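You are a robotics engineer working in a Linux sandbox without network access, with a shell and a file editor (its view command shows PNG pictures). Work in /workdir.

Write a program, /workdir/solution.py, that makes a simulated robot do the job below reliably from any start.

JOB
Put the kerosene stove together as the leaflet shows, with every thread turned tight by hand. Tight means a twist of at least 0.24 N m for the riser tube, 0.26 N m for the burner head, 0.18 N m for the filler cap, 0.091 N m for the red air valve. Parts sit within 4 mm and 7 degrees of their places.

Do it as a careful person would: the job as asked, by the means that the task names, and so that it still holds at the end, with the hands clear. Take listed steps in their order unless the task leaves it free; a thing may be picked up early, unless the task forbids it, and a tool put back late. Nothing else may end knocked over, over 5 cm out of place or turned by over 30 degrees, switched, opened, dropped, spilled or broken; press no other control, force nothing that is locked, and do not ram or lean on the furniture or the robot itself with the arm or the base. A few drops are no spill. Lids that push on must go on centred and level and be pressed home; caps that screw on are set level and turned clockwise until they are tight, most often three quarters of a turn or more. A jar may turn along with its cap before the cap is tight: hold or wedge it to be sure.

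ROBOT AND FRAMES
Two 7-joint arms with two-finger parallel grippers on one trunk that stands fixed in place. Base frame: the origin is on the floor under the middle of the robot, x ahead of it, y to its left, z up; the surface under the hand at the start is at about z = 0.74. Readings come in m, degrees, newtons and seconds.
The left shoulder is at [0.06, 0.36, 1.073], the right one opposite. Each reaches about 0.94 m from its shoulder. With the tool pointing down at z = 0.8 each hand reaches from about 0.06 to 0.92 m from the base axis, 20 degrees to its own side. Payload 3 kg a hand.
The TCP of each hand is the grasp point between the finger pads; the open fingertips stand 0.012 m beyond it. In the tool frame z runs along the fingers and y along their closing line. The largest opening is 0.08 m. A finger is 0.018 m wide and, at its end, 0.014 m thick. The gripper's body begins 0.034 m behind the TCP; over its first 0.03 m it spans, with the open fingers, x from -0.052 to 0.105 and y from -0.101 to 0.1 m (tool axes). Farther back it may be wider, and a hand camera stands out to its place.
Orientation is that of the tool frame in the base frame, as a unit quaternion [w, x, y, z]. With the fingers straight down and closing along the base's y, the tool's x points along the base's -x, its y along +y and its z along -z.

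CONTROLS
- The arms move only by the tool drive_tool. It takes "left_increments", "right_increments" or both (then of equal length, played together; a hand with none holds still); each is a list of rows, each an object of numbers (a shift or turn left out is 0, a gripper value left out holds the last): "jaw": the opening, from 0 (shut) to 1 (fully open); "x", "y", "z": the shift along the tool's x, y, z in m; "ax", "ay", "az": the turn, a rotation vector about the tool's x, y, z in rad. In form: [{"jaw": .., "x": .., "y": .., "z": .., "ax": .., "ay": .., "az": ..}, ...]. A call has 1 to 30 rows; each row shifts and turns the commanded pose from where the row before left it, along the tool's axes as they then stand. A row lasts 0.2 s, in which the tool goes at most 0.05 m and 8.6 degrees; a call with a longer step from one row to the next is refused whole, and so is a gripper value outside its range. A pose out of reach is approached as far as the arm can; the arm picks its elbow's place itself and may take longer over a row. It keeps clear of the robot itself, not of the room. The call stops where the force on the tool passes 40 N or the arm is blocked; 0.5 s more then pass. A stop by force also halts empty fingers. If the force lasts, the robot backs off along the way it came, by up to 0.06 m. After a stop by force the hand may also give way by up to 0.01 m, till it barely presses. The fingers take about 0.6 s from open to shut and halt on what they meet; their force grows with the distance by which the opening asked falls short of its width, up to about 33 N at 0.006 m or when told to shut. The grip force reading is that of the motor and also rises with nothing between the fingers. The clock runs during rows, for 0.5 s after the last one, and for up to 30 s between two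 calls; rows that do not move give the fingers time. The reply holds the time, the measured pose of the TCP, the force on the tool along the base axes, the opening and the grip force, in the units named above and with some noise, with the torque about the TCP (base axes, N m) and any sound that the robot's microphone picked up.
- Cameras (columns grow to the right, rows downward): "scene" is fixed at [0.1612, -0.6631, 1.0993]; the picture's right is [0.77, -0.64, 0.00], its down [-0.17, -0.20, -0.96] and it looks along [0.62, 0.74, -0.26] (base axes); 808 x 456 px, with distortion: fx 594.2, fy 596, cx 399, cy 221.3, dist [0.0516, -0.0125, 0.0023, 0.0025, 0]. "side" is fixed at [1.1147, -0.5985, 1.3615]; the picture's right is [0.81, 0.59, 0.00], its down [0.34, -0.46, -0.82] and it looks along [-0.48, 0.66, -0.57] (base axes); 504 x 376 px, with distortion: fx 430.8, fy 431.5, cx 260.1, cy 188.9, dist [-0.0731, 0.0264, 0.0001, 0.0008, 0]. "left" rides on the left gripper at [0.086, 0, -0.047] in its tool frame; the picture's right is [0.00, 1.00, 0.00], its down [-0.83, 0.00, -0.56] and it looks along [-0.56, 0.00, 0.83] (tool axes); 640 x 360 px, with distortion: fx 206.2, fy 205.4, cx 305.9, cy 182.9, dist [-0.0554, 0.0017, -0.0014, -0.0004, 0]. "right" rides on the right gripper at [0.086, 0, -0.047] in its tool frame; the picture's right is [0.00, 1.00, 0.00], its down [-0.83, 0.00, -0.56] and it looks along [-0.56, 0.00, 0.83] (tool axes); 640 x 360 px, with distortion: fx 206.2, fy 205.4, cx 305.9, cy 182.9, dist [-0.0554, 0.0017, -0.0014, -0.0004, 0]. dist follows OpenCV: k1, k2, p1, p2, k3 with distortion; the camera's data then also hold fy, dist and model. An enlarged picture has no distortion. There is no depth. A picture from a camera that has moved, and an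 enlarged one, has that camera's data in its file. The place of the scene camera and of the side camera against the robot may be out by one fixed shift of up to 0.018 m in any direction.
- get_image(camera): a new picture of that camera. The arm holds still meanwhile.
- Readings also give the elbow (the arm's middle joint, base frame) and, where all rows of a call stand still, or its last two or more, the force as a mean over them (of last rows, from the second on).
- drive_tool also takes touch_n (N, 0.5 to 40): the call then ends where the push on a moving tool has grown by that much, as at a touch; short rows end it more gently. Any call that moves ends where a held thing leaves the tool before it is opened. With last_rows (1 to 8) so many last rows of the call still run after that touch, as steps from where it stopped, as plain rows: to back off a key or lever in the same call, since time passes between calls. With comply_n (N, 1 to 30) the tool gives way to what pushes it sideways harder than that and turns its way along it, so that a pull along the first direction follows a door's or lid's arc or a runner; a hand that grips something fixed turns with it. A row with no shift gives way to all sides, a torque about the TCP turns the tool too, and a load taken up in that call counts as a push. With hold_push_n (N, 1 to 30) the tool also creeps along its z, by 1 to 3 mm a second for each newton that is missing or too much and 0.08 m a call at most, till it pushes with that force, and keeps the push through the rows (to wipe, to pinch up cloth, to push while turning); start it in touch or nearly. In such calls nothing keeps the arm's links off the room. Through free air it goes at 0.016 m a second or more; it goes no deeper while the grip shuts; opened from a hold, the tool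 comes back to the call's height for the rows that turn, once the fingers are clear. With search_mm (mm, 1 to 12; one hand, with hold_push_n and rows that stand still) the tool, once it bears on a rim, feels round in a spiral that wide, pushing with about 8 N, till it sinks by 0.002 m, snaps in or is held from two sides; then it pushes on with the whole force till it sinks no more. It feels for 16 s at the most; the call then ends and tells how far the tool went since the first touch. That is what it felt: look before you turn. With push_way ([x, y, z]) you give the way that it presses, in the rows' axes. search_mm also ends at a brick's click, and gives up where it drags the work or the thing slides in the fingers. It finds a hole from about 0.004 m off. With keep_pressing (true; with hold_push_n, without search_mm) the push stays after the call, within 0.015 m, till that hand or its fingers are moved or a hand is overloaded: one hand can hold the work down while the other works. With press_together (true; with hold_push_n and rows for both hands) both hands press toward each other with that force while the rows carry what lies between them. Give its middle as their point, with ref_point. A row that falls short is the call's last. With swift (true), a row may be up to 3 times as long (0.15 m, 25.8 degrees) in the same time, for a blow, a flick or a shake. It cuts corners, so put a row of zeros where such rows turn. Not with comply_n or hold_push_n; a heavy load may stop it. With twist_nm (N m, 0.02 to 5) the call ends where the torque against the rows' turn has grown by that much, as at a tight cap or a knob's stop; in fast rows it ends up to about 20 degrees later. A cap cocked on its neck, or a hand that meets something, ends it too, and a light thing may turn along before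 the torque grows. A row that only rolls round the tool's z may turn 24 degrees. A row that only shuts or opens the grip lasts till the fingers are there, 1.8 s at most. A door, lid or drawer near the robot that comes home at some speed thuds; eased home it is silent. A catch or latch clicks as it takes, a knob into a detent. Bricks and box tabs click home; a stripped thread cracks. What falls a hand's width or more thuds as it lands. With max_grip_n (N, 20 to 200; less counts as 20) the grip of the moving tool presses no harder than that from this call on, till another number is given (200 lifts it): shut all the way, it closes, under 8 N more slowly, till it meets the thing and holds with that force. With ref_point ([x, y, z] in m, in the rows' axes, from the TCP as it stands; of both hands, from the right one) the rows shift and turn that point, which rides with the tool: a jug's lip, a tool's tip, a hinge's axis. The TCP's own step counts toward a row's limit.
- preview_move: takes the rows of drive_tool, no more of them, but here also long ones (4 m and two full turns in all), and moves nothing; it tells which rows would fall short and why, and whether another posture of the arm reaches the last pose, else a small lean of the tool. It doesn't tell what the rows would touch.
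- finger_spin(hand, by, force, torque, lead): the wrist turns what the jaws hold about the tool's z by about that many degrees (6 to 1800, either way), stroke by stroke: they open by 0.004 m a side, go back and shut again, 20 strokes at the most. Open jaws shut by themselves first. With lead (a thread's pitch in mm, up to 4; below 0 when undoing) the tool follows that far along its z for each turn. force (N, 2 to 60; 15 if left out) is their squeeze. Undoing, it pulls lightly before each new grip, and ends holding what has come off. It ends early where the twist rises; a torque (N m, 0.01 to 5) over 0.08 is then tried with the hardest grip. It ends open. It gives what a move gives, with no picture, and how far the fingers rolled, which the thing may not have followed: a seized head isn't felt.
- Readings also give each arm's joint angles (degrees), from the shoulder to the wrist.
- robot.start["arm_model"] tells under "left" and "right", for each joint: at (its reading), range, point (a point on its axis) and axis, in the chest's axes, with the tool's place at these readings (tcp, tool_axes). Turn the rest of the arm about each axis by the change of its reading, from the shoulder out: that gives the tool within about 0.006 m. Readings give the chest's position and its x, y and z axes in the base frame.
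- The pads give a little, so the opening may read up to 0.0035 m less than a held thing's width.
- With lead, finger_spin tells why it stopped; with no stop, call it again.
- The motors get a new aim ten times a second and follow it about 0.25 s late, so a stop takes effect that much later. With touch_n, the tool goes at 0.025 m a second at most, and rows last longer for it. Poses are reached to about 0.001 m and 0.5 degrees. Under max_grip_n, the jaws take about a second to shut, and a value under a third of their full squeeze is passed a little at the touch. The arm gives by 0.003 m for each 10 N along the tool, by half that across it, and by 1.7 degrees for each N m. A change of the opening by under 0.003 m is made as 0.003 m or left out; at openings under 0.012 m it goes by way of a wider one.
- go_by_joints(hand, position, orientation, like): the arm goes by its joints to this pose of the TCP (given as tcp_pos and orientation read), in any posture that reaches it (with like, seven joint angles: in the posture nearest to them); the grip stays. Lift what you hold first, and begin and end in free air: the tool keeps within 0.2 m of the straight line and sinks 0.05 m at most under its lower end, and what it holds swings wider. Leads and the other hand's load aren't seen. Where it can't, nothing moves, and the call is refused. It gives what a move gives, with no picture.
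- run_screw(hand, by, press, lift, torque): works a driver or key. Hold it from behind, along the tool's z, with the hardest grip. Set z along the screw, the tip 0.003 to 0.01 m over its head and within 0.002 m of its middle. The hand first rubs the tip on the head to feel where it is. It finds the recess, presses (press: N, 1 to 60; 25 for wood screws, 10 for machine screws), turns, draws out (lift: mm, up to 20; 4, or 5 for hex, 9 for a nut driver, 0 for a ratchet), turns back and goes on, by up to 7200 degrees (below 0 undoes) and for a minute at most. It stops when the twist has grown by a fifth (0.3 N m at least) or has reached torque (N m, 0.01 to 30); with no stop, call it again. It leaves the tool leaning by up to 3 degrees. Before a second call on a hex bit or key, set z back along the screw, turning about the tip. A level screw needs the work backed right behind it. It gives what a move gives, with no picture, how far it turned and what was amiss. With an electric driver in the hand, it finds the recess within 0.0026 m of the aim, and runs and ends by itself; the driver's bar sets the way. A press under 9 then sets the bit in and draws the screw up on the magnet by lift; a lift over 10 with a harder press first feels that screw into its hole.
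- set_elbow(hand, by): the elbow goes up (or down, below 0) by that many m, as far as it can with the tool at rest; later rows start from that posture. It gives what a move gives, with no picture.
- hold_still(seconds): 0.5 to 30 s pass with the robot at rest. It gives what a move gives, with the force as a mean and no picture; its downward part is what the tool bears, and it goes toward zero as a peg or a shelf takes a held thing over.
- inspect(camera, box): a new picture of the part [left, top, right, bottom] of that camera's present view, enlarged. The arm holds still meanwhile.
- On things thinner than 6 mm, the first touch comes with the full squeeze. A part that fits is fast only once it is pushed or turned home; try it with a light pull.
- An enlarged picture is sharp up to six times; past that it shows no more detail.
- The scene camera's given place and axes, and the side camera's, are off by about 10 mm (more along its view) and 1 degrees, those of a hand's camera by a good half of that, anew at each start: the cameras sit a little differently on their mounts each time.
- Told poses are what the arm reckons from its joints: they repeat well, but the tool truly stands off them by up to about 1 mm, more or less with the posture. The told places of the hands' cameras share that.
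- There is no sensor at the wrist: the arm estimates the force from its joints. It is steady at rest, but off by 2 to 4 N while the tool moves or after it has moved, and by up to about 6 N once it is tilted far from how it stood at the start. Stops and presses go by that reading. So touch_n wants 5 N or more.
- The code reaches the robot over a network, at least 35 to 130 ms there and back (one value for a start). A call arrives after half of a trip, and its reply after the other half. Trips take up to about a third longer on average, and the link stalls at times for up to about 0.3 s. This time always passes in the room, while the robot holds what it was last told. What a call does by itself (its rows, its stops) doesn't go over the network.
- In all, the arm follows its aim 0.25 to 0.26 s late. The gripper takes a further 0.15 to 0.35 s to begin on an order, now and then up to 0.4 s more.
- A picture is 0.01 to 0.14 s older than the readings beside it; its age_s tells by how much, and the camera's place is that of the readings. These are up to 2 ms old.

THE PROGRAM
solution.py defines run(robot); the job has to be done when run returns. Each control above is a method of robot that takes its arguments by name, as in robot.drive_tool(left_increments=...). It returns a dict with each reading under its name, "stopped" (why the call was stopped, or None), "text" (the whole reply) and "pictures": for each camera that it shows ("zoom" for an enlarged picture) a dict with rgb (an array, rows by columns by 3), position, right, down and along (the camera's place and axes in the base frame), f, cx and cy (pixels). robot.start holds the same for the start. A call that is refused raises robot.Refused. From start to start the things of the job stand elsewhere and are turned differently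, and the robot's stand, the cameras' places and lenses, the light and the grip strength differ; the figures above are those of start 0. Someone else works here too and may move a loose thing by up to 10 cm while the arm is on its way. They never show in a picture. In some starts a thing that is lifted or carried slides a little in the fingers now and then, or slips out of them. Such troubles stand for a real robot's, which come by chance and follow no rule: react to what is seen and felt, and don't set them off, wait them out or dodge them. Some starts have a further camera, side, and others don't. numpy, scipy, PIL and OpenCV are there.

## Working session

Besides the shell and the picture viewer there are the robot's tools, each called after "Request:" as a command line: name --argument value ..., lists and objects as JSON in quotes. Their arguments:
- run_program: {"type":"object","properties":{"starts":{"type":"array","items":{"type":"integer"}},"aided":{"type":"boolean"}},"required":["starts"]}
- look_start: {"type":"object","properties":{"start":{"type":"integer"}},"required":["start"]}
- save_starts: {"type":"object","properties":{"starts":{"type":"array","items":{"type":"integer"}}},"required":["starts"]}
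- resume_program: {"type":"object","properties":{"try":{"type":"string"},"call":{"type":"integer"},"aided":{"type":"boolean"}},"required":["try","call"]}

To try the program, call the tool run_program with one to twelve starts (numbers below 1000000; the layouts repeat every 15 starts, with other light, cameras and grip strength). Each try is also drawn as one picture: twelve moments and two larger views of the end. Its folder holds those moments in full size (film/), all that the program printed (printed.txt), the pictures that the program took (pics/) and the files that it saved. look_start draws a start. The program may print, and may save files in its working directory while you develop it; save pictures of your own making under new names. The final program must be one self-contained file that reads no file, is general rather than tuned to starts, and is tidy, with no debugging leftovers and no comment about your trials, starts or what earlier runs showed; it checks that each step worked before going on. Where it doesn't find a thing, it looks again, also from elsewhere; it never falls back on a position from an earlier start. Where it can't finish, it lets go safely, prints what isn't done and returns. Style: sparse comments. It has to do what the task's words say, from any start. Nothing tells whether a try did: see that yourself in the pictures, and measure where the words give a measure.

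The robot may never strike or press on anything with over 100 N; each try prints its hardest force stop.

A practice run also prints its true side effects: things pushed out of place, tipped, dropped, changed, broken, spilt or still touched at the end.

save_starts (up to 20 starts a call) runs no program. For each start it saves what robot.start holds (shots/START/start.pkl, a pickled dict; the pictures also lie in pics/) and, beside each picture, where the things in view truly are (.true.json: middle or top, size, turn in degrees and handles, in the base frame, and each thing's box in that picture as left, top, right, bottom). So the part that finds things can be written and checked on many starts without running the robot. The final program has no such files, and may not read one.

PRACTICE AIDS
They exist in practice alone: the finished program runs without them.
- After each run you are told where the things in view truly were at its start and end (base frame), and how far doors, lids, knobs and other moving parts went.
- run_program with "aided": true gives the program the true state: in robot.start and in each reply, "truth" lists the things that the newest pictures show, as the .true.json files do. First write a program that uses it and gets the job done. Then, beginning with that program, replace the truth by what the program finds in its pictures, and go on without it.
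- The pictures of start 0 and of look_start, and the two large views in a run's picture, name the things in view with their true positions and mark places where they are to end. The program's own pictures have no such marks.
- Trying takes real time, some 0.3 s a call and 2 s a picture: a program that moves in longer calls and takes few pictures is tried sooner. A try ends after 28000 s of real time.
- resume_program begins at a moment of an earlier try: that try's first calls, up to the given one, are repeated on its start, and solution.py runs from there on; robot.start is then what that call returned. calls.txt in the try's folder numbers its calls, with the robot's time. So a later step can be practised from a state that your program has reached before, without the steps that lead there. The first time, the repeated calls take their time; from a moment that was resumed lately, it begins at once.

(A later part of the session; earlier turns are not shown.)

Request:
run_program --starts '[133,130,137,138,139,140,141,142,143,144,146,147]' --aided true

```text
start 133: the program ran to its end; ended at 1758 s after 1140 calls; force stops 0; side effects: none; picture: runs/042_start133/film.png
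truly, at the start (base frame, m): stove tank middle [0.729, 0.013, 0.798], turned -1.0 degrees; fuel strainer middle [0.594, 0.378, 0.751], turned -62.0 degrees; pump plunger middle [0.884, -0.054, 0.772], turned 16.0 degrees; copper spirit cup middle [0.591, -0.031, 0.746], turned -172.0 degrees; inner flame cap middle [0.716, -0.119, 0.747], turned 173.0 degrees; outer flame cap middle [0.923, -0.265, 0.753], turned -26.0 degrees; wind guard middle [0.634, -0.299, 0.757], turned -151.0 degrees; stove leg middle [0.82, -0.195, 0.828], turned -90.0 degrees; stove leg middle [0.82, -0.24, 0.828], turned -90.0 degrees; stove leg middle [0.82, -0.285, 0.828], turned -90.0 degrees; pan ring middle [0.811, 0.255, 0.747], turned -28.0 degrees; filler cap middle [0.65, 0.33, 0.756], turned -34.0 degrees; red air valve middle [0.602, 0.238, 0.746], turned -28.0 degrees; riser tube middle [0.604, -0.193, 0.753], turned 109.0 degrees; burner head middle [0.743, -0.299, 0.77], turned 151.0 degrees; parts block middle [0.82, -0.295, 0.753], turned -90.0 degrees
truly, at the end (base frame, m): stove tank middle [0.724, -0.003, 0.798], turned -16.0 degrees; fuel strainer middle [0.675, -0.008, 0.837], turned 132.0 degrees; pump plunger middle [0.785, -0.055, 0.85], turned -43.0 degrees; copper spirit cup middle [0.727, 0.005, 0.86], turned 151.0 degrees; inner flame cap middle [0.726, 0.005, 0.915], turned 67.0 degrees; outer flame cap middle [0.727, 0.005, 0.915], turned 109.0 degrees; wind guard middle [0.727, 0.006, 0.907], turned -167.0 degrees; stove leg middle [0.812, 0.027, 0.868], turned 30.0 degrees; stove leg middle [0.665, 0.068, 0.868], turned -27.0 degrees; stove leg middle [0.702, -0.079, 0.868], turned -28.0 degrees; pan ring middle [0.719, 0.014, 0.947], turned -136.0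 degrees; filler cap middle [0.674, -0.008, 0.845], turned 103.0 degrees; red air valve middle [0.674, -0.008, 0.861], turned 41.0 degrees; riser tube middle [0.727, 0.005, 0.849], turned 74.0 degrees; burner head middle [0.727, 0.005, 0.887], turned 93.0 degrees
Mishap: the grip on the wind guard failed.
Mishap: something on the table has moved.
The stove is put together.

start 130: the program ran to its end; ended at 2359 s after 1404 calls; force stops 0; side effects: none; picture: runs/042_start130/film.png
truly, at the start (base frame, m): stove tank middle [0.704, 0.174, 0.798], turned 97.0 degrees; fuel strainer middle [0.664, -0.056, 0.751], turned -69.0 degrees; pump plunger middle [0.779, -0.201, 0.772], turned -77.0 degrees; copper spirit cup middle [0.63, 0.007, 0.746], turned -162.0 degrees; inner flame cap middle [0.889, -0.09, 0.747], turned 23.0 degrees; outer flame cap middle [0.631, -0.213, 0.753], turned 141.0 degrees; wind guard middle [0.776, -0.002, 0.757], turned 105.0 degrees; stove leg middle [0.82, -0.095, 0.828], turned -90.0 degrees; stove leg middle [0.82, -0.14, 0.828], turned -90.0 degrees; stove leg middle [0.82, -0.185, 0.828], turned -90.0 degrees; pan ring middle [0.809, 0.469, 0.747], turned 152.0 degrees; filler cap middle [0.641, 0.335, 0.756], turned -171.0 degrees; red air valve middle [0.601, 0.42, 0.746], turned 120.0 degrees; riser tube middle [0.865, 0.214, 0.753], turned 51.0 degrees; burner head middle [0.72, -0.345, 0.77], turned 157.0 degrees
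truly, at the end (base frame, m): stove tank middle [0.705, 0.173, 0.798], turned 97.0 degrees; fuel strainer middle [0.728, 0.128, 0.837], turned -137.0 degrees; pump plunger middle [0.729, 0.249, 0.85], turned 173.0 degrees; copper spirit cup middle [0.697, 0.172, 0.86], turned -60.0 degrees; inner flame cap middle [0.695, 0.172, 0.915], turned 30.0 degrees; outer flame cap middle [0.696, 0.172, 0.915], turned 178.0 degrees; wind guard middle [0.695, 0.171, 0.907], turned -54.0 degrees; stove leg middle [0.643, 0.242, 0.868], turned -37.0 degrees; stove leg middle [0.661, 0.091, 0.868], turned -114.0 degrees; stove leg middle [0.784, 0.182, 0.868], turned -129.0 degrees; pan ring middle [0.692, 0.161, 0.947], turned -24.0 degrees; filler cap middle [0.728, 0.128, 0.845], turned 25.0 degrees; red air valve middle [0.728, 0.128, 0.861], turned -178.0 degrees; riser tube middle [0.696, 0.172, 0.849], turned -155.0 degrees; burner head middle [0.696, 0.172, 0.887], turned -8.0 degrees
Mishap: the air valve does not go onto its seat.
Mishap: the plunger slipped out of the fingers.
Mishap: the plunger slipped out of the fingers.
Mishap: the plunger slipped out of the fingers.
Mishap: the plunger does not go onto its seat.
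Mishap: the plunger slipped out of the fingers.
Mishap: the pan ring slipped out of the fingers.
The stove is put together.

start 137: the program ran to its end; ended at 1604 s after 991 calls; force stops 0; side effects: none; picture: runs/042_start137/film.png
truly, at the start (base frame, m): stove tank middle [0.701, 0.05, 0.798], turned -90.0 degrees; fuel strainer middle [0.77, 0.179, 0.751], turned -147.0 degrees; pump plunger middle [0.656, -0.107, 0.772], turned 53.0 degrees; copper spirit cup middle [0.73, -0.183, 0.746], turned -166.0 degrees; inner flame cap middle [0.764, -0.252, 0.747], turned 66.0 degrees; outer flame cap middle [0.762, -0.081, 0.753], turned -53.0 degrees; wind guard middle [0.849, -0.368, 0.757], turned -40.0 degrees; stove leg middle [0.876, -0.079, 0.828], turned -99.0 degrees; stove leg middle [0.868, -0.123, 0.828], turned -99.0 degrees; stove leg middle [0.861, -0.168, 0.828], turned -99.0 degrees; pan ring middle [0.777, 0.477, 0.747], turned 71.0 degrees; filler cap middle [0.632, 0.214, 0.756], turned -179.0 degrees; red air valve middle [0.84, 0.202, 0.746], turned -77.0 degrees; riser tube middle [0.581, 0.203, 0.753], turned -111.0 degrees; burner head middle [0.652, -0.229, 0.77], turned 1.0 degrees
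truly, at the end (base frame, m): stove tank middle [0.7, 0.052, 0.798], turned -90.0 degrees; fuel strainer middle [0.683, 0.098, 0.837], turned 92.0 degrees; pump plunger middle [0.667, -0.021, 0.85], turned -112.0 degrees; copper spirit cup middle [0.709, 0.052, 0.86], turned 71.0 degrees; inner flame cap middle [0.709, 0.052, 0.915], turned 14.0 degrees; outer flame cap middle [0.709, 0.052, 0.915], turned -69.0 degrees; wind guard middle [0.709, 0.052, 0.907], turned 94.0 degrees; stove leg middle [0.752, -0.024, 0.868], turned 14.0 degrees; stove leg middle [0.754, 0.127, 0.868], turned -63.0 degrees; stove leg middle [0.621, 0.052, 0.868], turned -148.0 degrees; pan ring middle [0.697, 0.051, 0.947], turned -90.0 degrees; filler cap middle [0.682, 0.099, 0.845], turned 117.0 degrees; red air valve middle [0.682, 0.099, 0.861], turned -33.0 degrees; riser tube middle [0.709, 0.052, 0.849], turned -102.0 degrees; burner head middle [0.709, 0.052, 0.887], turned -68.0 degrees
The stove is put together.

start 138: the program ran to its end; ended at 1788 s after 1124 calls; force stops 0; side effects: none; picture: runs/042_start138/film.png
truly, at the start (base frame, m): stove tank middle [0.812, 0.169, 0.798], turned -13.0 degrees; fuel strainer middle [0.62, 0.252, 0.751], turned -51.0 degrees; pump plunger middle [0.861, 0.006, 0.772], turned -130.0 degrees; copper spirit cup middle [0.616, -0.074, 0.746], turned -108.0 degrees; inner flame cap middle [0.82, -0.404, 0.747], turned -100.0 degrees; outer flame cap middle [0.627, 0.007, 0.753], turned 139.0 degrees; wind guard middle [0.734, -0.06, 0.757], turned -43.0 degrees; stove leg middle [0.82, -0.095, 0.828], turned -90.0 degrees; stove leg middle [0.82, -0.14, 0.828], turned -90.0 degrees; stove leg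 middle [0.82, -0.185, 0.828], turned -90.0 degrees; pan ring middle [0.78, 0.455, 0.747], turned 43.0 degrees; filler cap middle [0.674, 0.069, 0.756], turned 174.0 degrees; red air valve middle [0.602, 0.097, 0.746], turned 92.0 degrees; riser tube middle [0.709, -0.296, 0.753], turned -180.0 degrees; burner head middle [0.9, -0.12, 0.77], turned -82.0 degrees; parts block middle [0.82, -0.195, 0.753], turned -90.0 degrees
truly, at the end (base frame, m): stove tank middle [0.774, 0.172, 0.798], turned -49.0 degrees; fuel strainer middle [0.731, 0.196, 0.837], turned -85.0 degrees; pump plunger middle [0.797, 0.096, 0.85], turned -167.0 degrees; copper spirit cup middle [0.781, 0.178, 0.86], turned -53.0 degrees; inner flame cap middle [0.78, 0.178, 0.915], turned -180.0 degrees; outer flame cap middle [0.78, 0.179, 0.915], turned 88.0 degrees; wind guard middle [0.781, 0.178, 0.907], turned 73.0 degrees; stove leg middle [0.864, 0.149, 0.868], turned -17.0 degrees; stove leg middle [0.765, 0.265, 0.868], turned 179.0 degrees; stove leg middle [0.714, 0.121, 0.868], turned 163.0 degrees; pan ring middle [0.771, 0.171, 0.947], turned -50.0 degrees; filler cap middle [0.73, 0.196, 0.845], turned 104.0 degrees; red air valve middle [0.73, 0.196, 0.861], turned 20.0 degrees; riser tube middle [0.781, 0.178, 0.849], turned -169.0 degrees; burner head middle [0.781, 0.178, 0.887], turned -75.0 degrees
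The stove is put together.

start 139: the program ran to its end; ended at 2299 s after 1426 calls; force stops 0; side effects: none; picture: runs/042_start139/film.png
truly, at the start (base frame, m): stove tank middle [0.661, 0.106, 0.798], turned -89.0 degrees; fuel strainer middle [0.696, 0.362, 0.751], turned -28.0 degrees; pump plunger middle [0.729, -0.266, 0.772], turned 8.0 degrees; copper spirit cup middle [0.726, -0.36, 0.746], turned 50.0 degrees; inner flame cap middle [0.661, -0.077, 0.747], turned 74.0 degrees; outer flame cap middle [0.842, 0.198, 0.753], turned 95.0 degrees; wind guard middle [0.591, -0.221, 0.757], turned 178.0 degrees; stove leg middle [0.841, -0.105, 0.828], turned -98.0 degrees; stove leg middle [0.834, -0.149, 0.828], turned -98.0 degrees; stove leg middle [0.828, -0.194, 0.828], turned -98.0 degrees; pan ring middle [0.849, 0.457, 0.747], turned -66.0 degrees; filler cap middle [0.845, 0.13, 0.756], turned -2.0 degrees; red air valve middle [0.694, 0.259, 0.746], turned -124.0 degrees; riser tube middle [0.659, -0.134, 0.753], turned -48.0 degrees; burner head middle [0.883, 0.003, 0.77], turned 129.0 degrees; parts block middle [0.826, -0.204, 0.753], turned -98.0 degrees
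truly, at the end (base frame, m): stove tank middle [0.695, 0.157, 0.798], turned -136.0 degrees; fuel strainer middle [0.716, 0.203, 0.837], turned -154.0 degrees; pump plunger middle [0.62, 0.131, 0.85], turned -81.0 degrees; copper spirit cup middle [0.701, 0.15, 0.86], turned -103.0 degrees; inner flame cap middle [0.702, 0.151, 0.915], turned 177.0 degrees; outer flame cap middle [0.701, 0.15, 0.915], turned 14.0 degrees; wind guard middle [0.701, 0.151, 0.907], turned -93.0 degrees; stove leg middle [0.677, 0.067, 0.868], turned 167.0 degrees; stove leg middle [0.787, 0.172, 0.868], turned 11.0 degrees; stove leg middle [0.641, 0.214, 0.868], turned -149.0 degrees; pan ring middle [0.713, 0.155, 0.947], turned 104.0 degrees; filler cap middle [0.717, 0.203, 0.845], turned 73.0 degrees; red air valve middle [0.717, 0.203, 0.861], turned -49.0 degrees; riser tube middle [0.702, 0.151, 0.849], turned -76.0 degrees; burner head middle [0.702, 0.151, 0.887], turned 4.0 degrees
Mishap: the air valve has turned in the fingers.
Mishap: the air valve is not where it should be.
Mishap: there is no place to put the burner head.
Mishap: a pose is out of reach.
Mishap: the arm was stopped: stopped in row 2 (left hand): the arm was blocked; the commanded pose is now the measured one.
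Mishap: the filler cap slipped out of the fingers.
Mishap: the grip on the air valve failed.
Mishap: something on the table has moved.
The stove is put together.

start 140: the program ran to its end; ended at 1739 s after 1043 calls; force stops 0; side effects: none; picture: runs/042_start140/film.png
truly, at the start (base frame, m): stove tank middle [0.69, -0.045, 0.798], turned -2.0 degrees; fuel strainer middle [0.642, 0.355, 0.751], turned 36.0 degrees; pump plunger middle [0.706, -0.397, 0.772], turned -104.0 degrees; copper spirit cup middle [0.59, -0.199, 0.746], turned -43.0 degrees; inner flame cap middle [0.807, -0.16, 0.747], turned -90.0 degrees; outer flame cap middle [0.906, -0.118, 0.753], turned 154.0 degrees; wind guard middle [0.61, -0.391, 0.757], turned 67.0 degrees; stove leg middle [0.8, -0.238, 0.828], turned -93.0 degrees; stove leg middle [0.797, -0.283, 0.828], turned -93.0 degrees; stove leg middle [0.795, -0.328, 0.828], turned -93.0 degrees; pan ring middle [0.836, 0.347, 0.747], turned -11.0 degrees; filler cap middle [0.861, 0.035, 0.756], turned -93.0 degrees; red air valve middle [0.567, 0.336, 0.746], turned -75.0 degrees; riser tube middle [0.715, -0.27, 0.753], turned 10.0 degrees; burner head middle [0.803, -0.481, 0.77], turned 79.0 degrees
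truly, at the end (base frame, m): stove tank middle [0.689, -0.045, 0.798], turned -2.0 degrees; fuel strainer middle [0.642, -0.061, 0.837], turned 49.0 degrees; pump plunger middle [0.761, -0.08, 0.85], turned 155.0 degrees; copper spirit cup middle [0.689, -0.036, 0.86], turned -99.0 degrees; inner flame cap middle [0.69, -0.036, 0.915], turned -2.0 degrees; outer flame cap middle [0.69, -0.035, 0.915], turned -45.0 degrees; wind guard middle [0.69, -0.036, 0.907], turned 20.0 degrees; stove leg middle [0.767, 0.006, 0.868], turned -163.0 degrees; stove leg middle [0.614, 0.011, 0.868], turned -14.0 degrees; stove leg middle [0.686, -0.124, 0.868], turned -14.0 degrees; pan ring middle [0.679, -0.03, 0.947], turned -122.0 degrees; filler cap middle [0.642, -0.061, 0.845], turned 121.0 degrees; red air valve middle [0.642, -0.061, 0.861], turned 84.0 degrees; riser tube middle [0.689, -0.036, 0.849], turned 130.0 degrees; burner head middle [0.689, -0.036, 0.887], turned 66.0 degrees
The stove is put together.

start 141: the program ran to its end; ended at 2003 s after 1238 calls; force stops 0; side effects: none; picture: runs/042_start141/film.png
truly, at the start (base frame, m): stove tank middle [0.618, 0.041, 0.796], turned 164.0 degrees; fuel strainer middle [0.599, 0.281, 0.751], turned 13.0 degrees; pump plunger middle [0.951, -0.335, 0.772], turned -61.0 degrees; copper spirit cup middle [0.607, -0.37, 0.746], turned 113.0 degrees; inner flame cap middle [0.837, 0.069, 0.747], turned -143.0 degrees; outer flame cap middle [0.706, -0.185, 0.753], turned 36.0 degrees; wind guard middle [0.603, -0.226, 0.757], turned 114.0 degrees; stove leg middle [0.792, -0.077, 0.828], turned -68.0 degrees; stove leg middle [0.809, -0.119, 0.828], turned -68.0 degrees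; stove leg middle [0.826, -0.161, 0.828], turned -68.0 degrees; pan ring middle [0.75, 0.283, 0.747], turned 86.0 degrees; filler cap middle [0.832, 0.134, 0.756], turned 59.0 degrees; red air valve middle [0.617, 0.42, 0.746], turned 97.0 degrees; riser tube middle [0.701, -0.271, 0.753], turned -52.0 degrees; burner head middle [0.841, -0.357, 0.77], turned 75.0 degrees
truly, at the end (base frame, m): stove tank middle [0.745, 0.081, 0.798], turned -146.0 degrees; fuel strainer middle [0.774, 0.121, 0.837], turned -68.0 degrees; pump plunger middle [0.666, 0.068, 0.85], turned -53.0 degrees; copper spirit cup middle [0.751, 0.074, 0.86], turned -75.0 degrees; inner flame cap middle [0.75, 0.073, 0.915], turned -88.0 degrees; outer flame cap middle [0.75, 0.073, 0.915], turned -126.0 degrees; wind guard middle [0.751, 0.073, 0.907], turned -33.0 degrees; stove leg middle [0.712, -0.006, 0.868], turned -56.0 degrees; stove leg middle [0.838, 0.079, 0.868], turned -131.0 degrees; stove leg middle [0.701, 0.146, 0.868], turned 4.0 degrees; pan ring middle [0.762, 0.074, 0.947], turned 94.0 degrees; filler cap middle [0.774, 0.122, 0.845], turned -39.0 degrees; red air valve middle [0.774, 0.122, 0.861], turned 2.0 degrees; riser tube middle [0.75, 0.073, 0.849], turned -86.0 degrees; burner head middle [0.75, 0.073, 0.887], turned 45.0 degrees
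Mishap: the inner flame cap slipped out of the fingers.
Mishap: the tank has turned in the fingers.
The stove is put together.

start 142: the program ran to its end; ended at 2163 s after 1332 calls; force stops 0; side effects: none; picture: runs/042_start142/film.png
truly, at the start (base frame, m): stove tank middle [0.751, 0.192, 0.798], turned 175.0 degrees; fuel strainer middle [0.621, 0.173, 0.751], turned -176.0 degrees; pump plunger middle [0.694, 0.054, 0.772], turned -77.0 degrees; copper spirit cup middle [0.724, -0.234, 0.746], turned 177.0 degrees; inner flame cap middle [0.629, 0.02, 0.747], turned -93.0 degrees; outer flame cap middle [0.707, -0.029, 0.753], turned 59.0 degrees; wind guard middle [0.637, -0.188, 0.757], turned 128.0 degrees; stove leg middle [0.82, 0.005, 0.828], turned -90.0 degrees; stove leg middle [0.82, -0.04, 0.828], turned -90.0 degrees; stove leg middle [0.82, -0.085, 0.828], turned -90.0 degrees; pan ring middle [0.764, 0.432, 0.747], turned -95.0 degrees; filler cap middle [0.688, 0.597, 0.756], turned 112.0 degrees; red air valve middle [0.639, 0.486, 0.746], turned 78.0 degrees; riser tube middle [0.601, 0.245, 0.753], turned 53.0 degrees; burner head middle [0.919, -0.111, 0.77], turned 116.0 degrees; parts block middle [0.82, -0.095, 0.753], turned -90.0 degrees
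truly, at the end (base frame, m): stove tank middle [0.642, 0.087, 0.798], turned -150.0 degrees; fuel strainer middle [0.675, 0.126, 0.837], turned -146.0 degrees; pump plunger middle [0.563, 0.08, 0.85], turned 111.0 degrees; copper spirit cup middle [0.647, 0.079, 0.86], turned -27.0 degrees; inner flame cap middle [0.647, 0.08, 0.915], turned -122.0 degrees; outer flame cap middle [0.647, 0.079, 0.915], turned -61.0 degrees; wind guard middle [0.648, 0.079, 0.907], turned 143.0 degrees; stove leg middle [0.602, 0.003, 0.868], turned -3.0 degrees; stove leg middle [0.735, 0.079, 0.868], turned 169.0 degrees; stove leg middle [0.603, 0.156, 0.868], turned 154.0 degrees; pan ring middle [0.658, 0.08, 0.947], turned 90.0 degrees; filler cap middle [0.674, 0.126, 0.845], turned -46.0 degrees; red air valve middle [0.674, 0.126, 0.861], turned -19.0 degrees; riser tube middle [0.647, 0.079, 0.849], turned -65.0 degrees; burner head middle [0.647, 0.079, 0.887], turned -64.0 degrees
Mishap: something on the table has moved.
Mishap: the fingers met something beside the leg 2.
The stove is put together.

start 143: the program ran to its end; ended at 2548 s after 1520 calls; force stops 1, the hardest at 40 N; side effects: none; picture: runs/042_start143/film.png
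truly, at the start (base frame, m): stove tank middle [0.8, 0.077, 0.798], turned -177.0 degrees; fuel strainer middle [0.576, -0.018, 0.751], turned -105.0 degrees; pump plunger middle [0.919, -0.319, 0.772], turned 53.0 degrees; copper spirit cup middle [0.656, -0.027, 0.746], turned 35.0 degrees; inner flame cap middle [0.636, 0.165, 0.747], turned -48.0 degrees; outer flame cap middle [0.604, -0.211, 0.753], turned -51.0 degrees; wind guard middle [0.893, -0.232, 0.757], turned -74.0 degrees; stove leg middle [0.725, -0.139, 0.828], turned -97.0 degrees; stove leg middle [0.72, -0.183, 0.828], turned -97.0 degrees; stove leg middle [0.714, -0.228, 0.828], turned -97.0 degrees; pan ring middle [0.772, 0.4, 0.747], turned 16.0 degrees; filler cap middle [0.657, 0.228, 0.756], turned 45.0 degrees; red air valve middle [0.591, 0.336, 0.746], turned -16.0 degrees; riser tube middle [0.725, 0.205, 0.753], turned 176.0 degrees; burner head middle [0.87, -0.104, 0.77], turned -99.0 degrees; parts block middle [0.713, -0.238, 0.753], turned -97.0 degrees
truly, at the end (base frame, m): stove tank middle [0.701, 0.067, 0.798], turned -146.0 degrees; fuel strainer middle [0.73, 0.108, 0.837], turned 123.0 degrees; pump plunger middle [0.622, 0.054, 0.85], turned 85.0 degrees; copper spirit cup middle [0.706, 0.059, 0.86], turned 78.0 degrees; inner flame cap middle [0.705, 0.059, 0.915], turned 168.0 degrees; outer flame cap middle [0.706, 0.059, 0.915], turned 116.0 degrees; wind guard middle [0.706, 0.058, 0.907], turned -40.0 degrees; stove leg middle [0.666, -0.019, 0.868], turned -90.0 degrees; stove leg middle [0.794, 0.065, 0.868], turned 35.0 degrees; stove leg middle [0.657, 0.133, 0.868], turned 117.0 degrees; pan ring middle [0.699, 0.069, 0.947], turned -147.0 degrees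; filler cap middle [0.73, 0.107, 0.845], turned -13.0 degrees; red air valve middle [0.73, 0.107, 0.861], turned -133.0 degrees; riser tube middle [0.706, 0.059, 0.849], turned -55.0 degrees; burner head middle [0.706, 0.059, 0.887], turned 154.0 degrees
Mishap: the tank has turned in the fingers.
Mishap: the air valve does not go onto its seat.
Mishap: the air valve has turned in the fingers.
Mishap: the air valve is not where it should be.
Mishap: the plunger slipped out of the fingers.
Mishap: the plunger cannot be reached.
Mishap: the plunger cannot be reached.
Mishap: something on the table has moved.
Mishap: the grip on the leg 3 failed.
Mishap: the grip on the leg 3 failed.
Mishap: the grip on the leg 3 failed.
The stove is put together.

start 144: the program ran to its end; ended at 1908 s after 1219 calls; force stops 0; side effects: none; picture: runs/042_start144/film.png
truly, at the start (base frame, m): stove tank middle [0.658, 0.142, 0.798], turned 176.0 degrees; fuel strainer middle [0.605, 0.566, 0.751], turned 168.0 degrees; pump plunger middle [0.885, -0.126, 0.772], turned -78.0 degrees; copper spirit cup middle [0.804, 0.128, 0.746], turned -17.0 degrees; inner flame cap middle [0.681, -0.023, 0.747], turned -36.0 degrees; outer flame cap middle [0.618, -0.009, 0.753], turned -108.0 degrees; wind guard middle [0.688, -0.204, 0.757], turned 95.0 degrees; stove leg middle [0.811, -0.007, 0.828], turned -98.0 degrees; stove leg middle [0.805, -0.052, 0.828], turned -98.0 degrees; stove leg middle [0.799, -0.096, 0.828], turned -98.0 degrees; pan ring middle [0.802, 0.556, 0.747], turned 87.0 degrees; filler cap middle [0.841, 0.224, 0.756], turned -171.0 degrees; red air valve middle [0.614, 0.318, 0.746], turned -146.0 degrees; riser tube middle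 [0.762, 0.296, 0.753], turned 23.0 degrees; burner head middle [0.904, 0.073, 0.77], turned -38.0 degrees; parts block middle [0.798, -0.106, 0.753], turned -98.0 degrees
truly, at the end (base frame, m): stove tank middle [0.767, 0.232, 0.798], turned 176.0 degrees; fuel strainer middle [0.814, 0.246, 0.837], turned 179.0 degrees; pump plunger middle [0.696, 0.27, 0.85], turned 0.0 degrees; copper spirit cup middle [0.766, 0.223, 0.86], turned 136.0 degrees; inner flame cap middle [0.766, 0.223, 0.915], turned 20.0 degrees; outer flame cap middle [0.766, 0.223, 0.915], turned 69.0 degrees; wind guard middle [0.766, 0.223, 0.907], turned -179.0 degrees; stove leg middle [0.687, 0.185, 0.868], turned -154.0 degrees; stove leg middle [0.839, 0.174, 0.868], turned -139.0 degrees; stove leg middle [0.772, 0.312, 0.868], turned -170.0 degrees; pan ring middle [0.767, 0.235, 0.947], turned 176.0 degrees; filler cap middle [0.814, 0.247, 0.845], turned 7.0 degrees; red air valve middle [0.814, 0.247, 0.861], turned -23.0 degrees; riser tube middle [0.766, 0.223, 0.849], turned -123.0 degrees; burner head middle [0.766, 0.223, 0.887], turned -49.0 degrees
Mishap: something on the table has moved.
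The stove is put together.

start 146: the program ran to its end; ended at 1975 s after 1223 calls; force stops 0; side effects: none; picture: runs/042_start146/film.png
truly, at the start (base frame, m): stove tank middle [0.705, -0.051, 0.798], turned -92.0 degrees; fuel strainer middle [0.668, 0.196, 0.751], turned 66.0 degrees; pump plunger middle [0.726, -0.226, 0.772], turned -87.0 degrees; copper spirit cup middle [0.671, -0.491, 0.746], turned 44.0 degrees; inner flame cap middle [0.841, -0.185, 0.747], turned 151.0 degrees; outer flame cap middle [0.928, -0.303, 0.753], turned -3.0 degrees; wind guard middle [0.641, -0.246, 0.757], turned 104.0 degrees; stove leg middle [0.821, -0.26, 0.828], turned -85.0 degrees; stove leg middle [0.825, -0.305, 0.828], turned -85.0 degrees; stove leg middle [0.829, -0.349, 0.828], turned -85.0 degrees; pan ring middle [0.793, 0.168, 0.747], turned 179.0 degrees; filler cap middle [0.755, 0.35, 0.756], turned -106.0 degrees; red air valve middle [0.645, 0.276, 0.746], turned 93.0 degrees; riser tube middle [0.572, 0.059, 0.753], turned -109.0 degrees; burner head middle [0.665, -0.348, 0.77], turned 88.0 degrees
truly, at the end (base frame, m): stove tank middle [0.693, 0.029, 0.798], turned -92.0 degrees; fuel strainer middle [0.678, 0.076, 0.837], turned -88.0 degrees; pump plunger middle [0.658, -0.042, 0.85], turned 89.0 degrees; copper spirit cup middle [0.703, 0.029, 0.86], turned -104.0 degrees; inner flame cap middle [0.703, 0.029, 0.915], turned 89.0 degrees; outer flame cap middle [0.703, 0.029, 0.915], turned 113.0 degrees; wind guard middle [0.702, 0.028, 0.907], turned 82.0 degrees; stove leg middle [0.743, -0.049, 0.868], turned -83.0 degrees; stove leg middle [0.749, 0.103, 0.868], turned 11.0 degrees; stove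 leg middle [0.614, 0.032, 0.868], turned -59.0 degrees; pan ring middle [0.709, 0.018, 0.947], turned 28.0 degrees; filler cap middle [0.677, 0.076, 0.845], turned 146.0 degrees; red air valve middle [0.677, 0.076, 0.861], turned -11.0 degrees; riser tube middle [0.702, 0.029, 0.849], turned -112.0 degrees; burner head middle [0.702, 0.029, 0.887], turned -116.0 degrees
Mishap: the plunger slipped out of the fingers.
Mishap: the plunger slipped out of the fingers.
Mishap: the wind guard slipped out of the fingers.
Mishap: the wind guard slipped out of the fingers.
The stove is put together.

start 147: the program ran to its end; ended at 2092 s after 1334 calls; force stops 0; side effects: none; picture: runs/042_start147/film.png
truly, at the start (base frame, m): stove tank middle [0.663, -0.158, 0.798], turned 96.0 degrees; fuel strainer middle [0.711, -0.029, 0.751], turned -63.0 degrees; pump plunger middle [0.805, -0.156, 0.772], turned -23.0 degrees; copper spirit cup middle [0.587, -0.339, 0.746], turned 98.0 degrees; inner flame cap middle [0.878, -0.097, 0.747], turned 131.0 degrees; outer flame cap middle [0.687, -0.404, 0.753], turned 26.0 degrees; wind guard middle [0.697, -0.56, 0.757], turned -79.0 degrees; stove leg middle [0.819, -0.293, 0.828], turned -90.0 degrees; stove leg middle [0.819, -0.338, 0.828], turned -90.0 degrees; stove leg middle [0.819, -0.383, 0.828], turned -90.0 degrees; pan ring middle [0.697, 0.257, 0.747], turned 79.0 degrees; filler cap middle [0.617, 0.063, 0.756], turned -1.0 degrees; red air valve middle [0.826, 0.122, 0.746], turned 100.0 degrees; riser tube middle [0.663, -0.323, 0.753], turned 152.0 degrees; burner head middle [0.956, -0.391, 0.77], turned -49.0 degrees
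truly, at the end (base frame, m): stove tank middle [0.663, -0.161, 0.798], turned 95.0 degrees; fuel strainer middle [0.685, -0.205, 0.837], turned 1.0 degrees; pump plunger middle [0.69, -0.086, 0.85], turned 157.0 degrees; copper spirit cup middle [0.654, -0.162, 0.86], turned 168.0 degrees; inner flame cap middle [0.655, -0.161, 0.915], turned -159.0 degrees; outer flame cap middle [0.654, -0.162, 0.915], turned 151.0 degrees; wind guard middle [0.654, -0.162, 0.907], turned 15.0 degrees; stove leg middle [0.604, -0.089, 0.868], turned 80.0 degrees; stove leg middle [0.617, -0.241, 0.868], turned 83.0 degrees; stove leg middle [0.742, -0.154, 0.868], turned 105.0 degrees; pan ring middle [0.667, -0.161, 0.947], turned 95.0 degrees; filler cap middle [0.685, -0.206, 0.845], turned 86.0 degrees; red air valve middle [0.685, -0.206, 0.861], turned 128.0 degrees; riser tube middle [0.654, -0.161, 0.849], turned -171.0 degrees; burner head middle [0.654, -0.161, 0.887], turned 109.0 degrees
Mishap: the air valve is not to be seen down on its seat.
The stove is put together.
```

```bash
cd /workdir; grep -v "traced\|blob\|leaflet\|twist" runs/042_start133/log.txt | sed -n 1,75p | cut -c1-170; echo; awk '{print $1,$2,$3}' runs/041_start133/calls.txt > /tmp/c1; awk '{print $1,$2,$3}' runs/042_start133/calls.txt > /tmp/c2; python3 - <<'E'
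def seq(p): return ''.join({'drive_tool':'d','go_by_joints':'g','inspect':'i','get_image':'P'}[l.split()[3]] for l in open(p))
for r in ('041','042'):
    s=seq(f'/workdir/runs/{r}_start133/calls.txt')[:470]
    for k in range(0,470,100): print(r,k+1,' '.join(s[j:j+10] for j in range(k,k+100,10)))
E
```

```text
#0 0s/0 CHECKPOINT calibrate 
#7 5s/15 calibrated left 0.48 [0.69 5.54 4.07] [0.54 -0.42 -0.2 ] 
#7 5s/15 CHECKPOINT calibrate 
#14 10s/29 calibrated right 0.51 [6.69 2.71 -8.92] [-0.21 -0.4 0.44] 
#14 10s/29 CHECKPOINT survey 
#52 67s/170 CHECKPOINT prepare 
#59 80s/189 measure tank 0.63 0.91 [-2.48 1.69 1.17] [728.48 20.71 739.22] [v1]
#60 80s/191 study 0.63 0 [728.49 20.62 739.3 ] 0.1 
#60 80s/217 shift tank [728.49 20.62] [728.49 5.62] -15 [] 
#60 80s/217 take tank left 0.71 pitch 0 [0. 0. 94.] lean 0 0 goal [728.49 5.62 740. ] 0 
#74 114s/260 measure tank 0.61 0.91 [1.52 1.08 0.06] [729.94 21.77 739.37] [v2]
#80 123s/269 at grasp [-0.04 -0.1 -0.04] [0.8 -0.8 1.4] 
#81 124s/270 gripped 27.6 28.0 25.5 [0.7 -0.3 1.6] 
#84 128s/280 lifted 0.3015559106253063 [0.4 -0.8 -13.8] 
#85 130s/286 dragged [-0.07 0.32 7.27] [1.1 0.7 -15.5] 
#91 136s/301 measure tank 0.57 0.91 [-0.12 -0.56 -0.53] [728.6 5.89 739.47] [v3]
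#91 136s/322 CHECKPOINT return_block 
#91 136s/322 CHECKPOINT carry_out strainer 
#91 136s/323 take strainer left 0.58 pitch 0 [0. 0. 23.7] lean 2 0 goal [676.33 -7.48 826.32] 0 
#99 166s/366 measure strainer 0.68 0.86 [-0.33 0.75 0.47] [595.28 378.25 740.66] [v4]
#101 170s/371 at grasp [-0.5 -0.07 -0.6 ] [-0.6 0.1 2.6] 
#104 174s/376 gripped 19.9 21.0 25.8 [0.2 -0.7 1.5] 
#114 189s/420 in hand strainer 0.51 0.51 [2.34 -0.05 -1.13] [0.32 1.51 -0.01] [v5]
#116 189s/427 tank 0.58 [-0.33 -0.59 0.75] [-0.17 -0.05 -0.02] [728.28 5.3 740.22] [v6]
#121 196s/441 above [-0.4 -0.64 0.1 ] [0.3 1. 2.4] 
#123 202s/453 inserted 2.8 [0.25 -0.17 2.81] [1.4 -0.4 1.9] 
#128 206s/464 fitted strainer 0.77 0.51 [0.76 0.65 0.07] 0.3 [v7]
#128 206s/464 CHECKPOINT return_block 
#128 206s/464 CHECKPOINT carry_out filler cap 
#128 206s/464 take filler cap left 0.36 pitch 0 [0. 0. 17.2] lean 0 0 goal [675.94 -7.78 834.47] 0 
#136 221s/491 measure filler cap 0.5 0.93 [-0.9 0.74 0.4 ] [651.62 329.72 740.48] [v8]
#142 230s/504 at grasp [-0.82 -0.04 0.18] [0. -0.4 2.5] 
#147 235s/512 gripped 32.2 32.7 26.0 [1.1 -0.9 0.7] 
#157 249s/552 in hand filler cap 0.48 0.48 [0.23 -0.09 -0.17] [0.13 -0.08 -0. ] [v9]
#159 249s/559 tank 0.51 [0.36 -0.07 -0.74] [-0.14 0.59 -0.16] [728.64 5.22 739.49] [v10]
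#160 253s/564 above [-0.09 -0.12 -0.17] [-0.3 -0.6 1.3] 
#162 258s/577 inserted 6.3 [0.5 -0.32 6.33] [-2. 1.1 0.3] 
#163 262s/593 STOP drive_tool stopped in row 2 (left hand): it sank and bears again, or is held from two sides; the commanded pose is now the measured one 
#163 262s/593 searched 0.1 [-1.69 -0.25 0.13] [0.7 -1.1 2.6] 
#166 265s/599 CHECKPOINT tighten filler cap 
#166 265s/600 tighten filler cap left 0.29 180 [0. 0. 17.2] 
#173 271s/611 tank 0.51 [-0.21 0.38 0.4 ] [0.31 -0.72 0.5 ] [728.43 5.6 739.89] [v11]
#174 271s/614 fitted filler cap 0.43 0.87 [0.07 0.47 4.54] 0.2 [v12]
#176 275s/619 at grasp [0.82 0.16 -0.21] [-0.2 -0.8 1.4] 
#181 281s/632 gripped 31.8 32.7 26.0 [0.2 -1.4 0.3] 
#191 300s/692 tank 0.49 [0.15 -0.05 0.36] [-0.01 -0.22 -0.15] [728.58 5.55 740.25] [v13]
#192 300s/695 fitted filler cap 0.41 0.77 [-0.16 0.45 4.09] 0.4 [v14]
#201 317s/741 tank 0.51 [-0.01 -0.08 -0.1 ] [-0.03 0.01 0.12] [728.58 5.47 740.16] [v15]
#202 317s/743 fitted filler cap 0.41 0.77 [-0.18 0.4 3.35] 0.3 [v16]
#210 333s/792 tank 0.51 [-0.21 -0.05 -0.16] [0.01 0.01 0.03] [728.37 5.42 740. ] [v17]
#211 333s/795 fitted filler cap 0.41 0.77 [-0.21 0.42 2.65] 0.4 [v18]
#235 371s/852 tank 0.5 [0.1 0.01 -0.01] [-0.08 -0.04 -0.07] [728.47 5.43 739.99] [v19]
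#236 371s/853 fitted filler cap 0.42 0.77 [-0.21 0.28 1.85] 0.4 [v20]
#247 392s/876 tank 0.51 [-0.23 -0.2 0.17] [0.01 0.03 0.07] [728.24 5.24 740.16] [v21]
#248 392s/877 fitted filler cap 0.4 0.76 [-0.2 0.3 1.16] 0.3 [v22]
#263 418s/912 dragged? 0.51 0.51 -0.3562798936876071 
#263 418s/913 tank 0.5 [-0.42 -0.15 -0.07] [0.08 0.04 0.21] [727.82 5.08 740.09] [v23]
#264 418s/914 fitted filler cap 0.44 0.78 [-0.24 0.41 0.31] 0.4 [v24]
#285 442s/939 dragged? 0.5 0.5 -0.35868926531518847 
#285 442s/939 tank 0.49 [0.04 0.2 0.03] [-0.05 -0.03 0.02] [727.86 5.28 740.13] [v25]
#286 442s/941 fitted filler cap 0.47 0.77 [0.26 0.43 0.13] 0.3 [v26]
#288 446s/942 CHECKPOINT return_block 
#288 446s/942 CHECKPOINT carry_out air valve 
#288 446s/942 take air valve right 1.93 pitch -80 [0. 10.15 14.06] lean 10 80 goal [675.05 -8.48 856.25] 0 
#301 473s/963 rivals [0.58, 0.58] [9.12 9.11] 
#301 473s/963 measure air valve 0.58 0.88 [-2.21 0.13 1.02] [605.59 243.86 746.99] [v27]
#303 479s/966 at grasp [0.44 -0.68 -0. ] [-1.5 0.9 1.7] 
#309 487s/970 table 0.1 [-0.7 0.7 1.2] 
#310 488s/971 gripped 26.9 27.7 26.0 [-0.6 0.9 0.8] 
#319 501s/994 in hand air valve 0.39 0.44 [-0.71 -0.15 0.04] [0.07 0.45 0.39] [v28]
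#321 501s/1003 tank 0.48 [-2.72 0.49 -0.49] [0.12 0.36 -0.26] [725.14 5.77 739.64] [v29]
#326 516s/1008 above [0.05 -0.3 -0.36] [-1.6 0.3 -4.1] 
#327 520s/1011 inserted 1.1 [-0. -0. 1.14] [-0.9 -0.4 -2.8] 
#330 524s/1014 CHECKPOINT tighten air valve 
#330 524s/1014 tighten air valve right 1.04 180 [0. 0. 14.2] 

041 1 ddiddiiddi ddiigggggg dPiiiiiigg dPiiiigggg gggdPiiigg dPggdgddii ggggggggdg ddPidddddd dddddddigg dgddPidddd
041 101 ddddddgdgd iiPddddddd ddddiggdgd dPiddddddd dgdgddiiPd dddddddddd gdgddiPidd gggddiPigg gdPiggdPig dgddPidddd
041 201 ddddddddig ggggggdgdd PigggdPiig dgddPigggg ggdgddPiid dddddddgdd iddddddigg gddPiiiigd gddPigggdd PiiggdPigd
041 301 gddPiddddd dddddddddi gggggggdgd dPiiggggdd Piiigggggg gdgddPiiii dddddddddd iddddddigg gddPiiiigg ddPidddddd
041 401 ddddddddig dgddPigggg ddPigdgddP iddddddddd dddiggdgdd PigggddPig gg   
042 1 ddiddiiddi ddiigggggg dPiiiiiigg dPiiiigggg gggdPiiigg dPggdgddii ggggggggdg ddPidddddd dddddddddd iggdgddPid
042 101 ddddddddgd gddiiPdddd dddddddigg dgddPidddd dddddddddd dgdgddiiPd ddddddgdgd diPidddddd dddddddddi Pidddddddi
042 201 PiddddddiP iddddddddd dddddddddd dddiPidddd dddddiPidd dddddddddd diPidddddd dddddddddd dddiPiddgg gggggdgddP
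042 301 iddddddddd ddddddddii Pddddddddd gggdgddiPi dddddddddd ddddddiPid ddddddiPid dddddddddd ddddddiPid dddddddddd
042 401 iPiddddddi Pidddddddd ddiPiddddd dddddddddd dddddddddd diPiddgdgd dPiddddddd   
```

```bash
cd /workdir && sed -n '/^def locate/,$p' src/c_vision.py; sed -n 1,40p src/b_models.py
```

```text
def locate(views, model, guesses, reach, slack, others=(), axes=np.eye(3), tries=3):
    """Searches round the guessed poses, then refines the best matches."""
    size = min(v.pixel_size(apply(guesses[0], model.centre)) for v in views)
    cells = np.prod([2 * r / size for r in reach if r > 0]) ** (1 / np.count_nonzero(reach))
    blur = float(np.clip(cells / (70 if np.count_nonzero(reach) < 3 else 22), 1.5, 6))
    shifts = grid(reach, blur * size, axes)
    maps = [v.edge_maps(blur) for v in views]
    found = []
    for guess in guesses:
        scores = sum(search(v, model, guess, shifts, others, maps=m) for v, m in zip(views, maps))
        for _ in range(tries):
            k = scores.argmax()
            found.append((scores[k], shifted(guess, shifts[k])))
            scores[norm(shifts - shifts[k]) < 3.5 * blur * size] = -1
    found.sort(key=lambda f: -f[0])
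    widths = (max(2.5, 1.3 * blur), 2, 1.3, 1)
    return max((refine(views, model, T, slack, others, axes, widths=widths) for _, T in found[:tries]), key=lambda f: f[1])


def best_third(view, model, T, slack, others):
    """Fits a thing that looks much the same after a third of a turn."""
    return max((refine([view], model, T @ spin(a * DEG), slack, others) for a in (0, 120, 240)), key=lambda f: f[1])


def sample(view, model, T, count=250):
    """Evenly spread points of the model as the camera sees it, their paints and the pixels that each stands for."""
    corners = view.project(apply(T, list(itertools.product(*zip(model.low, model.high)))))
    low, high = np.clip([corners.min(0), corners.max(0)], -view.size, 2 * view.size)
    step = max(np.sqrt(np.prod(high - low) / (3 * count)), 0.5)
    pixels = np.mgrid[low[0]:high[0] + step:step, low[1]:high[1] + step:step].reshape(2, -1).T
    rays = view.rays(pixels)
    distance, which = model.hit(apply(inv(T), view.eye), rays @ T[:3, :3])
    on = which >= 0
    return view.eye + rays[on] * distance[on, None], np.array([s.paint for s in model.solids])[which[on]], step ** 2


def lookup(view, image, points, outside=0.0):
    pixels = view.project(points)
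    u, v = np.moveaxis(np.clip(np.round(pixels), 0, view.size - 1).astype(int), -1, 0)
    return np.where(view.inside(pixels, 0), image[v, u], outside)


def covered(view, things, step=3):
    """Mask of the pixels in which one of the things is."""
    pixels = np.mgrid[step // 2:view.size[1]:step, step // 2:view.size[0]:step][::-1].transpose(1, 2, 0)
    rays = view.rays(pixels)
    mask = np.zeros(len(rays), np.uint8)
    for model, T in things:
        mask[np.isfinite(model.hit(apply(inv(T), view.eye), rays @ T[:3, :3])[0])] = 1
    return cv2.resize(mask.reshape(pixels.shape[:2]), tuple(view.size), interpolation=cv2.INTER_NEAREST)


def disc(radius):
    return cv2.getStructuringElement(cv2.MORPH_ELLIPSE, (2 * int(radius) + 1,) * 2)


def grown(mask, pixels):
    return cv2.dilate(np.uint8(mask), disc(pixels)) > 0


def colour_fit(view, model, T, others=()):
    """The share of the model that is in view, and how well the colours there agree with it."""
    points, paints, _ = sample(view, model, T)
    seen = view.inside(view.project(points)) & ~hidden(points, view.eye, [*others, *view.blinds])
    if seen.sum() < 5:
        return 0.0, 0.0
    agree = sum(lookup(view, view.likeness(p), points[seen & (paints == p)]).sum() for p in set(paints[seen]))
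    return seen.mean(), agree / seen.sum()


def unexplained(view, model, others):
    """For each of the model's paints, a map of how much a pixel speaks for it. Takes the known edges out of the view."""
    known, explained, edges = np.zeros((3, *view.size[::-1]), np.float32)
    solids = [(s, T) for m, T in [*others, *view.blinds] for s in m.solids]
    for paint in {s.paint for s, _ in solids}:
        mask = grown(covered(view, [(Model(s, folds=1), T) for s, T in solids if s.paint == paint]), 2)
        known, explained = np.maximum(known, mask), np.maximum(explained, mask * view.likeness(paint))
    for other, T in [*others, *view.blinds]:
        for pixel in outline(view, other, T, others, 2)[1]:
            cv2.circle(edges, tuple(map(round, pixel)), 2, 1, -1)
    view.edge_maps(1)
    view.maps = [m * (1 - edges) for m in view.maps]
    odd = (1 - view.likeness('table')) * (1 - explained)
    return {s.paint: view.likeness(s.paint) * odd - 0.4 + 0.25 * known for s in model.solids}


def explore(view, model, guesses, reach, others, afloat=lambda T: 0.0):
    """Fits a thing that may lie any way: the best of the guessed poses give rise to ever closer ones.
    `reach`: how many pixels it may be from them; `afloat`: how far a pose is from resting on something."""
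    colours, rng = unexplained(view, model, others), np.random.default_rng(len(guesses))
    layer, (width, height) = {paint: WAYS + k for k, paint in enumerate(colours)}, view.size

    def slide(T, offsets=np.zeros((1, 2), int), hiders=()):
        (_, pixels, normals), (points, paints, area) = outline(view, model, T, hiders), sample(view, model, T, 90)
        seen = view.inside(view.project(points)) & ~hidden(points, view.eye, hiders)
        if len(pixels) < 10 or seen.sum() < 5:
            return -1.0, T
        apart = np.unique(pixels // 5, axis=0, return_index=True)[1]
        some, scores, scale = apart[::len(apart) // 130 + 1], 0, view.pixel_size(apply(T, model.centre)) / model.radius
        for layers, at, weight in ((ways(normals[some]), pixels[some], np.sqrt(5 * len(apart) * scale)),
                                   ([layer[p] for p in paints[seen]], view.project(points[seen]),
                                    0.8 * np.sqrt(area * seen.sum()) * scale)):
            cells = np.ravel_multi_index((layers, *np.int32(at + view.size).T[::-1]), maps.shape)
            scores = scores + weight * maps.ravel()[cells + (offsets @ [1, 3 * width])[:, None]].mean(1)
        centre = view.project(apply(T, model.centre))
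        return scores.max(), turned(T, swing(*view.rays([centre, centre + offsets[scores.argmax()]])), view.eye)

    def merit(T):
        return slide(T, hiders=[*others, *view.blinds])[0] - 8 * max(afloat(T) - 0.08 * spread, 0)

    for spread in np.array([12, 7, 4, 2]) * DEG:
        blur = float(np.clip(model.radius * spread / view.pixel_size(apply(guesses[0], model.centre)) / 4, 1.5, 5))
        maps = np.pad(np.float32([*view.edge_maps(blur), *colours.values()]), [(0, 0), (height, height), (width, width)])
        offsets = np.int32(grid([*reach, 0], 1.5 * blur)[:, :2])
        slid = sorted((slide(T, offsets) for T in guesses), key=lambda found: -found[0])
        best = []
        for T in sorted((T for _, T in slid[:30 + len(slid) // 6]), key=merit, reverse=True):
            if len(best) < 8 and all(norm(apply(T - B, [model.low, model.high] * EZ)).max() > spread * model.radius for B in best):
                best.append(T)
        guesses, reach = list(best), [5 * blur] * 2
        for T in best * 18:
            centre = apply(T, model.centre)
            T = turned(T @ spin(rng.uniform(0, 2 * np.pi) * (rng.random() < 0.3)), rng.normal(0, spread / 2, 3), centre)
            guesses.append(shifted(T, (centre - view.eye) * rng.normal(0, spread / 4)))
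    slack = [0.1 * model.radius + 3 * MM] * 3 + [0.1] * 3
    return max((refine([view], model, T, slack, others, widths=(4, 3, 2, 1.3, 1)) for T in best), key=lambda f: merit(f[0]) + f[1] / 2)


def tumbled(view, model, top, count=800):
    """Poses of all kinds in the middle of the picture: on the table, or on something no higher than `top`."""
    rng, out = np.random.default_rng(count), []
    for R in Rotation.from_quat(rng.normal(size=(count, 4))).as_matrix():
        z = max(TABLE, TABLE + (top - TABLE) * rng.uniform(-0.6, 1)) - ((model.corners - model.centre) @ R[2]).min()
        out.append(pose(view.on_level([view.size / 2], min(z, view.eye[2] - 0.08))[0] - R @ model.centre, R))
    return out


# ---------------------------------------------------------------- the stove and the hand (mm)

TABLE = 0.74
SOCKETS = [pose(bearing(a * DEG) * 88.2 * MM) @ lift(75.6 * MM) for a in (30, 150, 270)]
NECK = pose(bearing(210 * DEG) * 54.2 * MM) @ lift(100.7 * MM)
PUMP = spin(330 * DEG) @ pose([83.4 * MM, 0, 111.1 * MM], rot(EY * 40 * DEG))
BOSS = lift(88.8 * MM)


def mouth(outer, inner, depth):
    return [(outer, -0.6), (outer - 0.6, 0), (inner, 0), (inner, -depth), (0, -depth)]


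def capped(radius, height, bevel):
    return [(radius, height - bevel), (radius - bevel, height)]


TANK = Model(
    Lathe('brass', [(0, 14), (75, 14), (77.7, 14.7), (79.3, 16.4), (79.9, 19), (79.9, 58.2), (79.2, 60.9), (77.4, 63.2),
                    (74.9, 64.9), (68, 69), (60, 72.8), (45, 76.6), (30, 79.6), (13, 81.3), (0, 81.5)]),
    Lathe('brass', [(0, -10), (14, -10), (14, 0), (4.55, 0), *capped(4.55, 10.9, 0.9), (0, 10.9)], BOSS),
    Lathe('brass', [(0, -35), (11.45, -35), *mouth(11.45, 7.66, 22)], NECK),
    Lathe('brass', [(0, -60), (10.4, -60), *mouth(10.4, 7.25, 38)], PUMP),
    *(Lathe('brass', [(0, -75.6), (9.6, -75.6), (9.6, -71.6), (8.45, -66.6), *mouth(8.45, 4.72, 28)], T) for T in SOCKETS),
    folds=1)
STRAINER = Model(
    Lathe('gauze', [(0, 0), (7.05, 0), (7.05, 14), (0, 14)]),
    Lathe('gauze', [(0, 14), (10.5, 14), (10.5, 23), (7.5, 23), (7.5, 22.9), (0, 22.9)]))
FILLER_CAP = Model(
    Lathe('brass', [(12, 0), (16.35, 0), *capped(16.35, 24, 1.5), (2.35, 24), *capped(2.35, 32, 0.7), (0, 32), (0, 20), (12, 20)]))
VALVE = Model(
    Lathe('red', [(2.8, 0), (5.8, 0), (5.8, 9), (2.8, 9)]),
    *(Convex('red', [(x, y, z) for y in (-1.75, 1.75) for x, z in ((4, 0.4), (13.8, 8.8), (13.9, 13), (9.1, 15.7), (4, 6.6))],
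             spin(a)) for a in (0, np.pi)),
    folds=2)
PLUNGER = Model(
    Lathe('brown', [(0, 0), (5.3, 0), (6.85, 1.5), (6.85, 32), (0, 32)]),
    Lathe('brass', [(0, 32), (12, 32), (12, 40.1), (2.45, 40.1), (2.45, 50), (0, 50)]),
```

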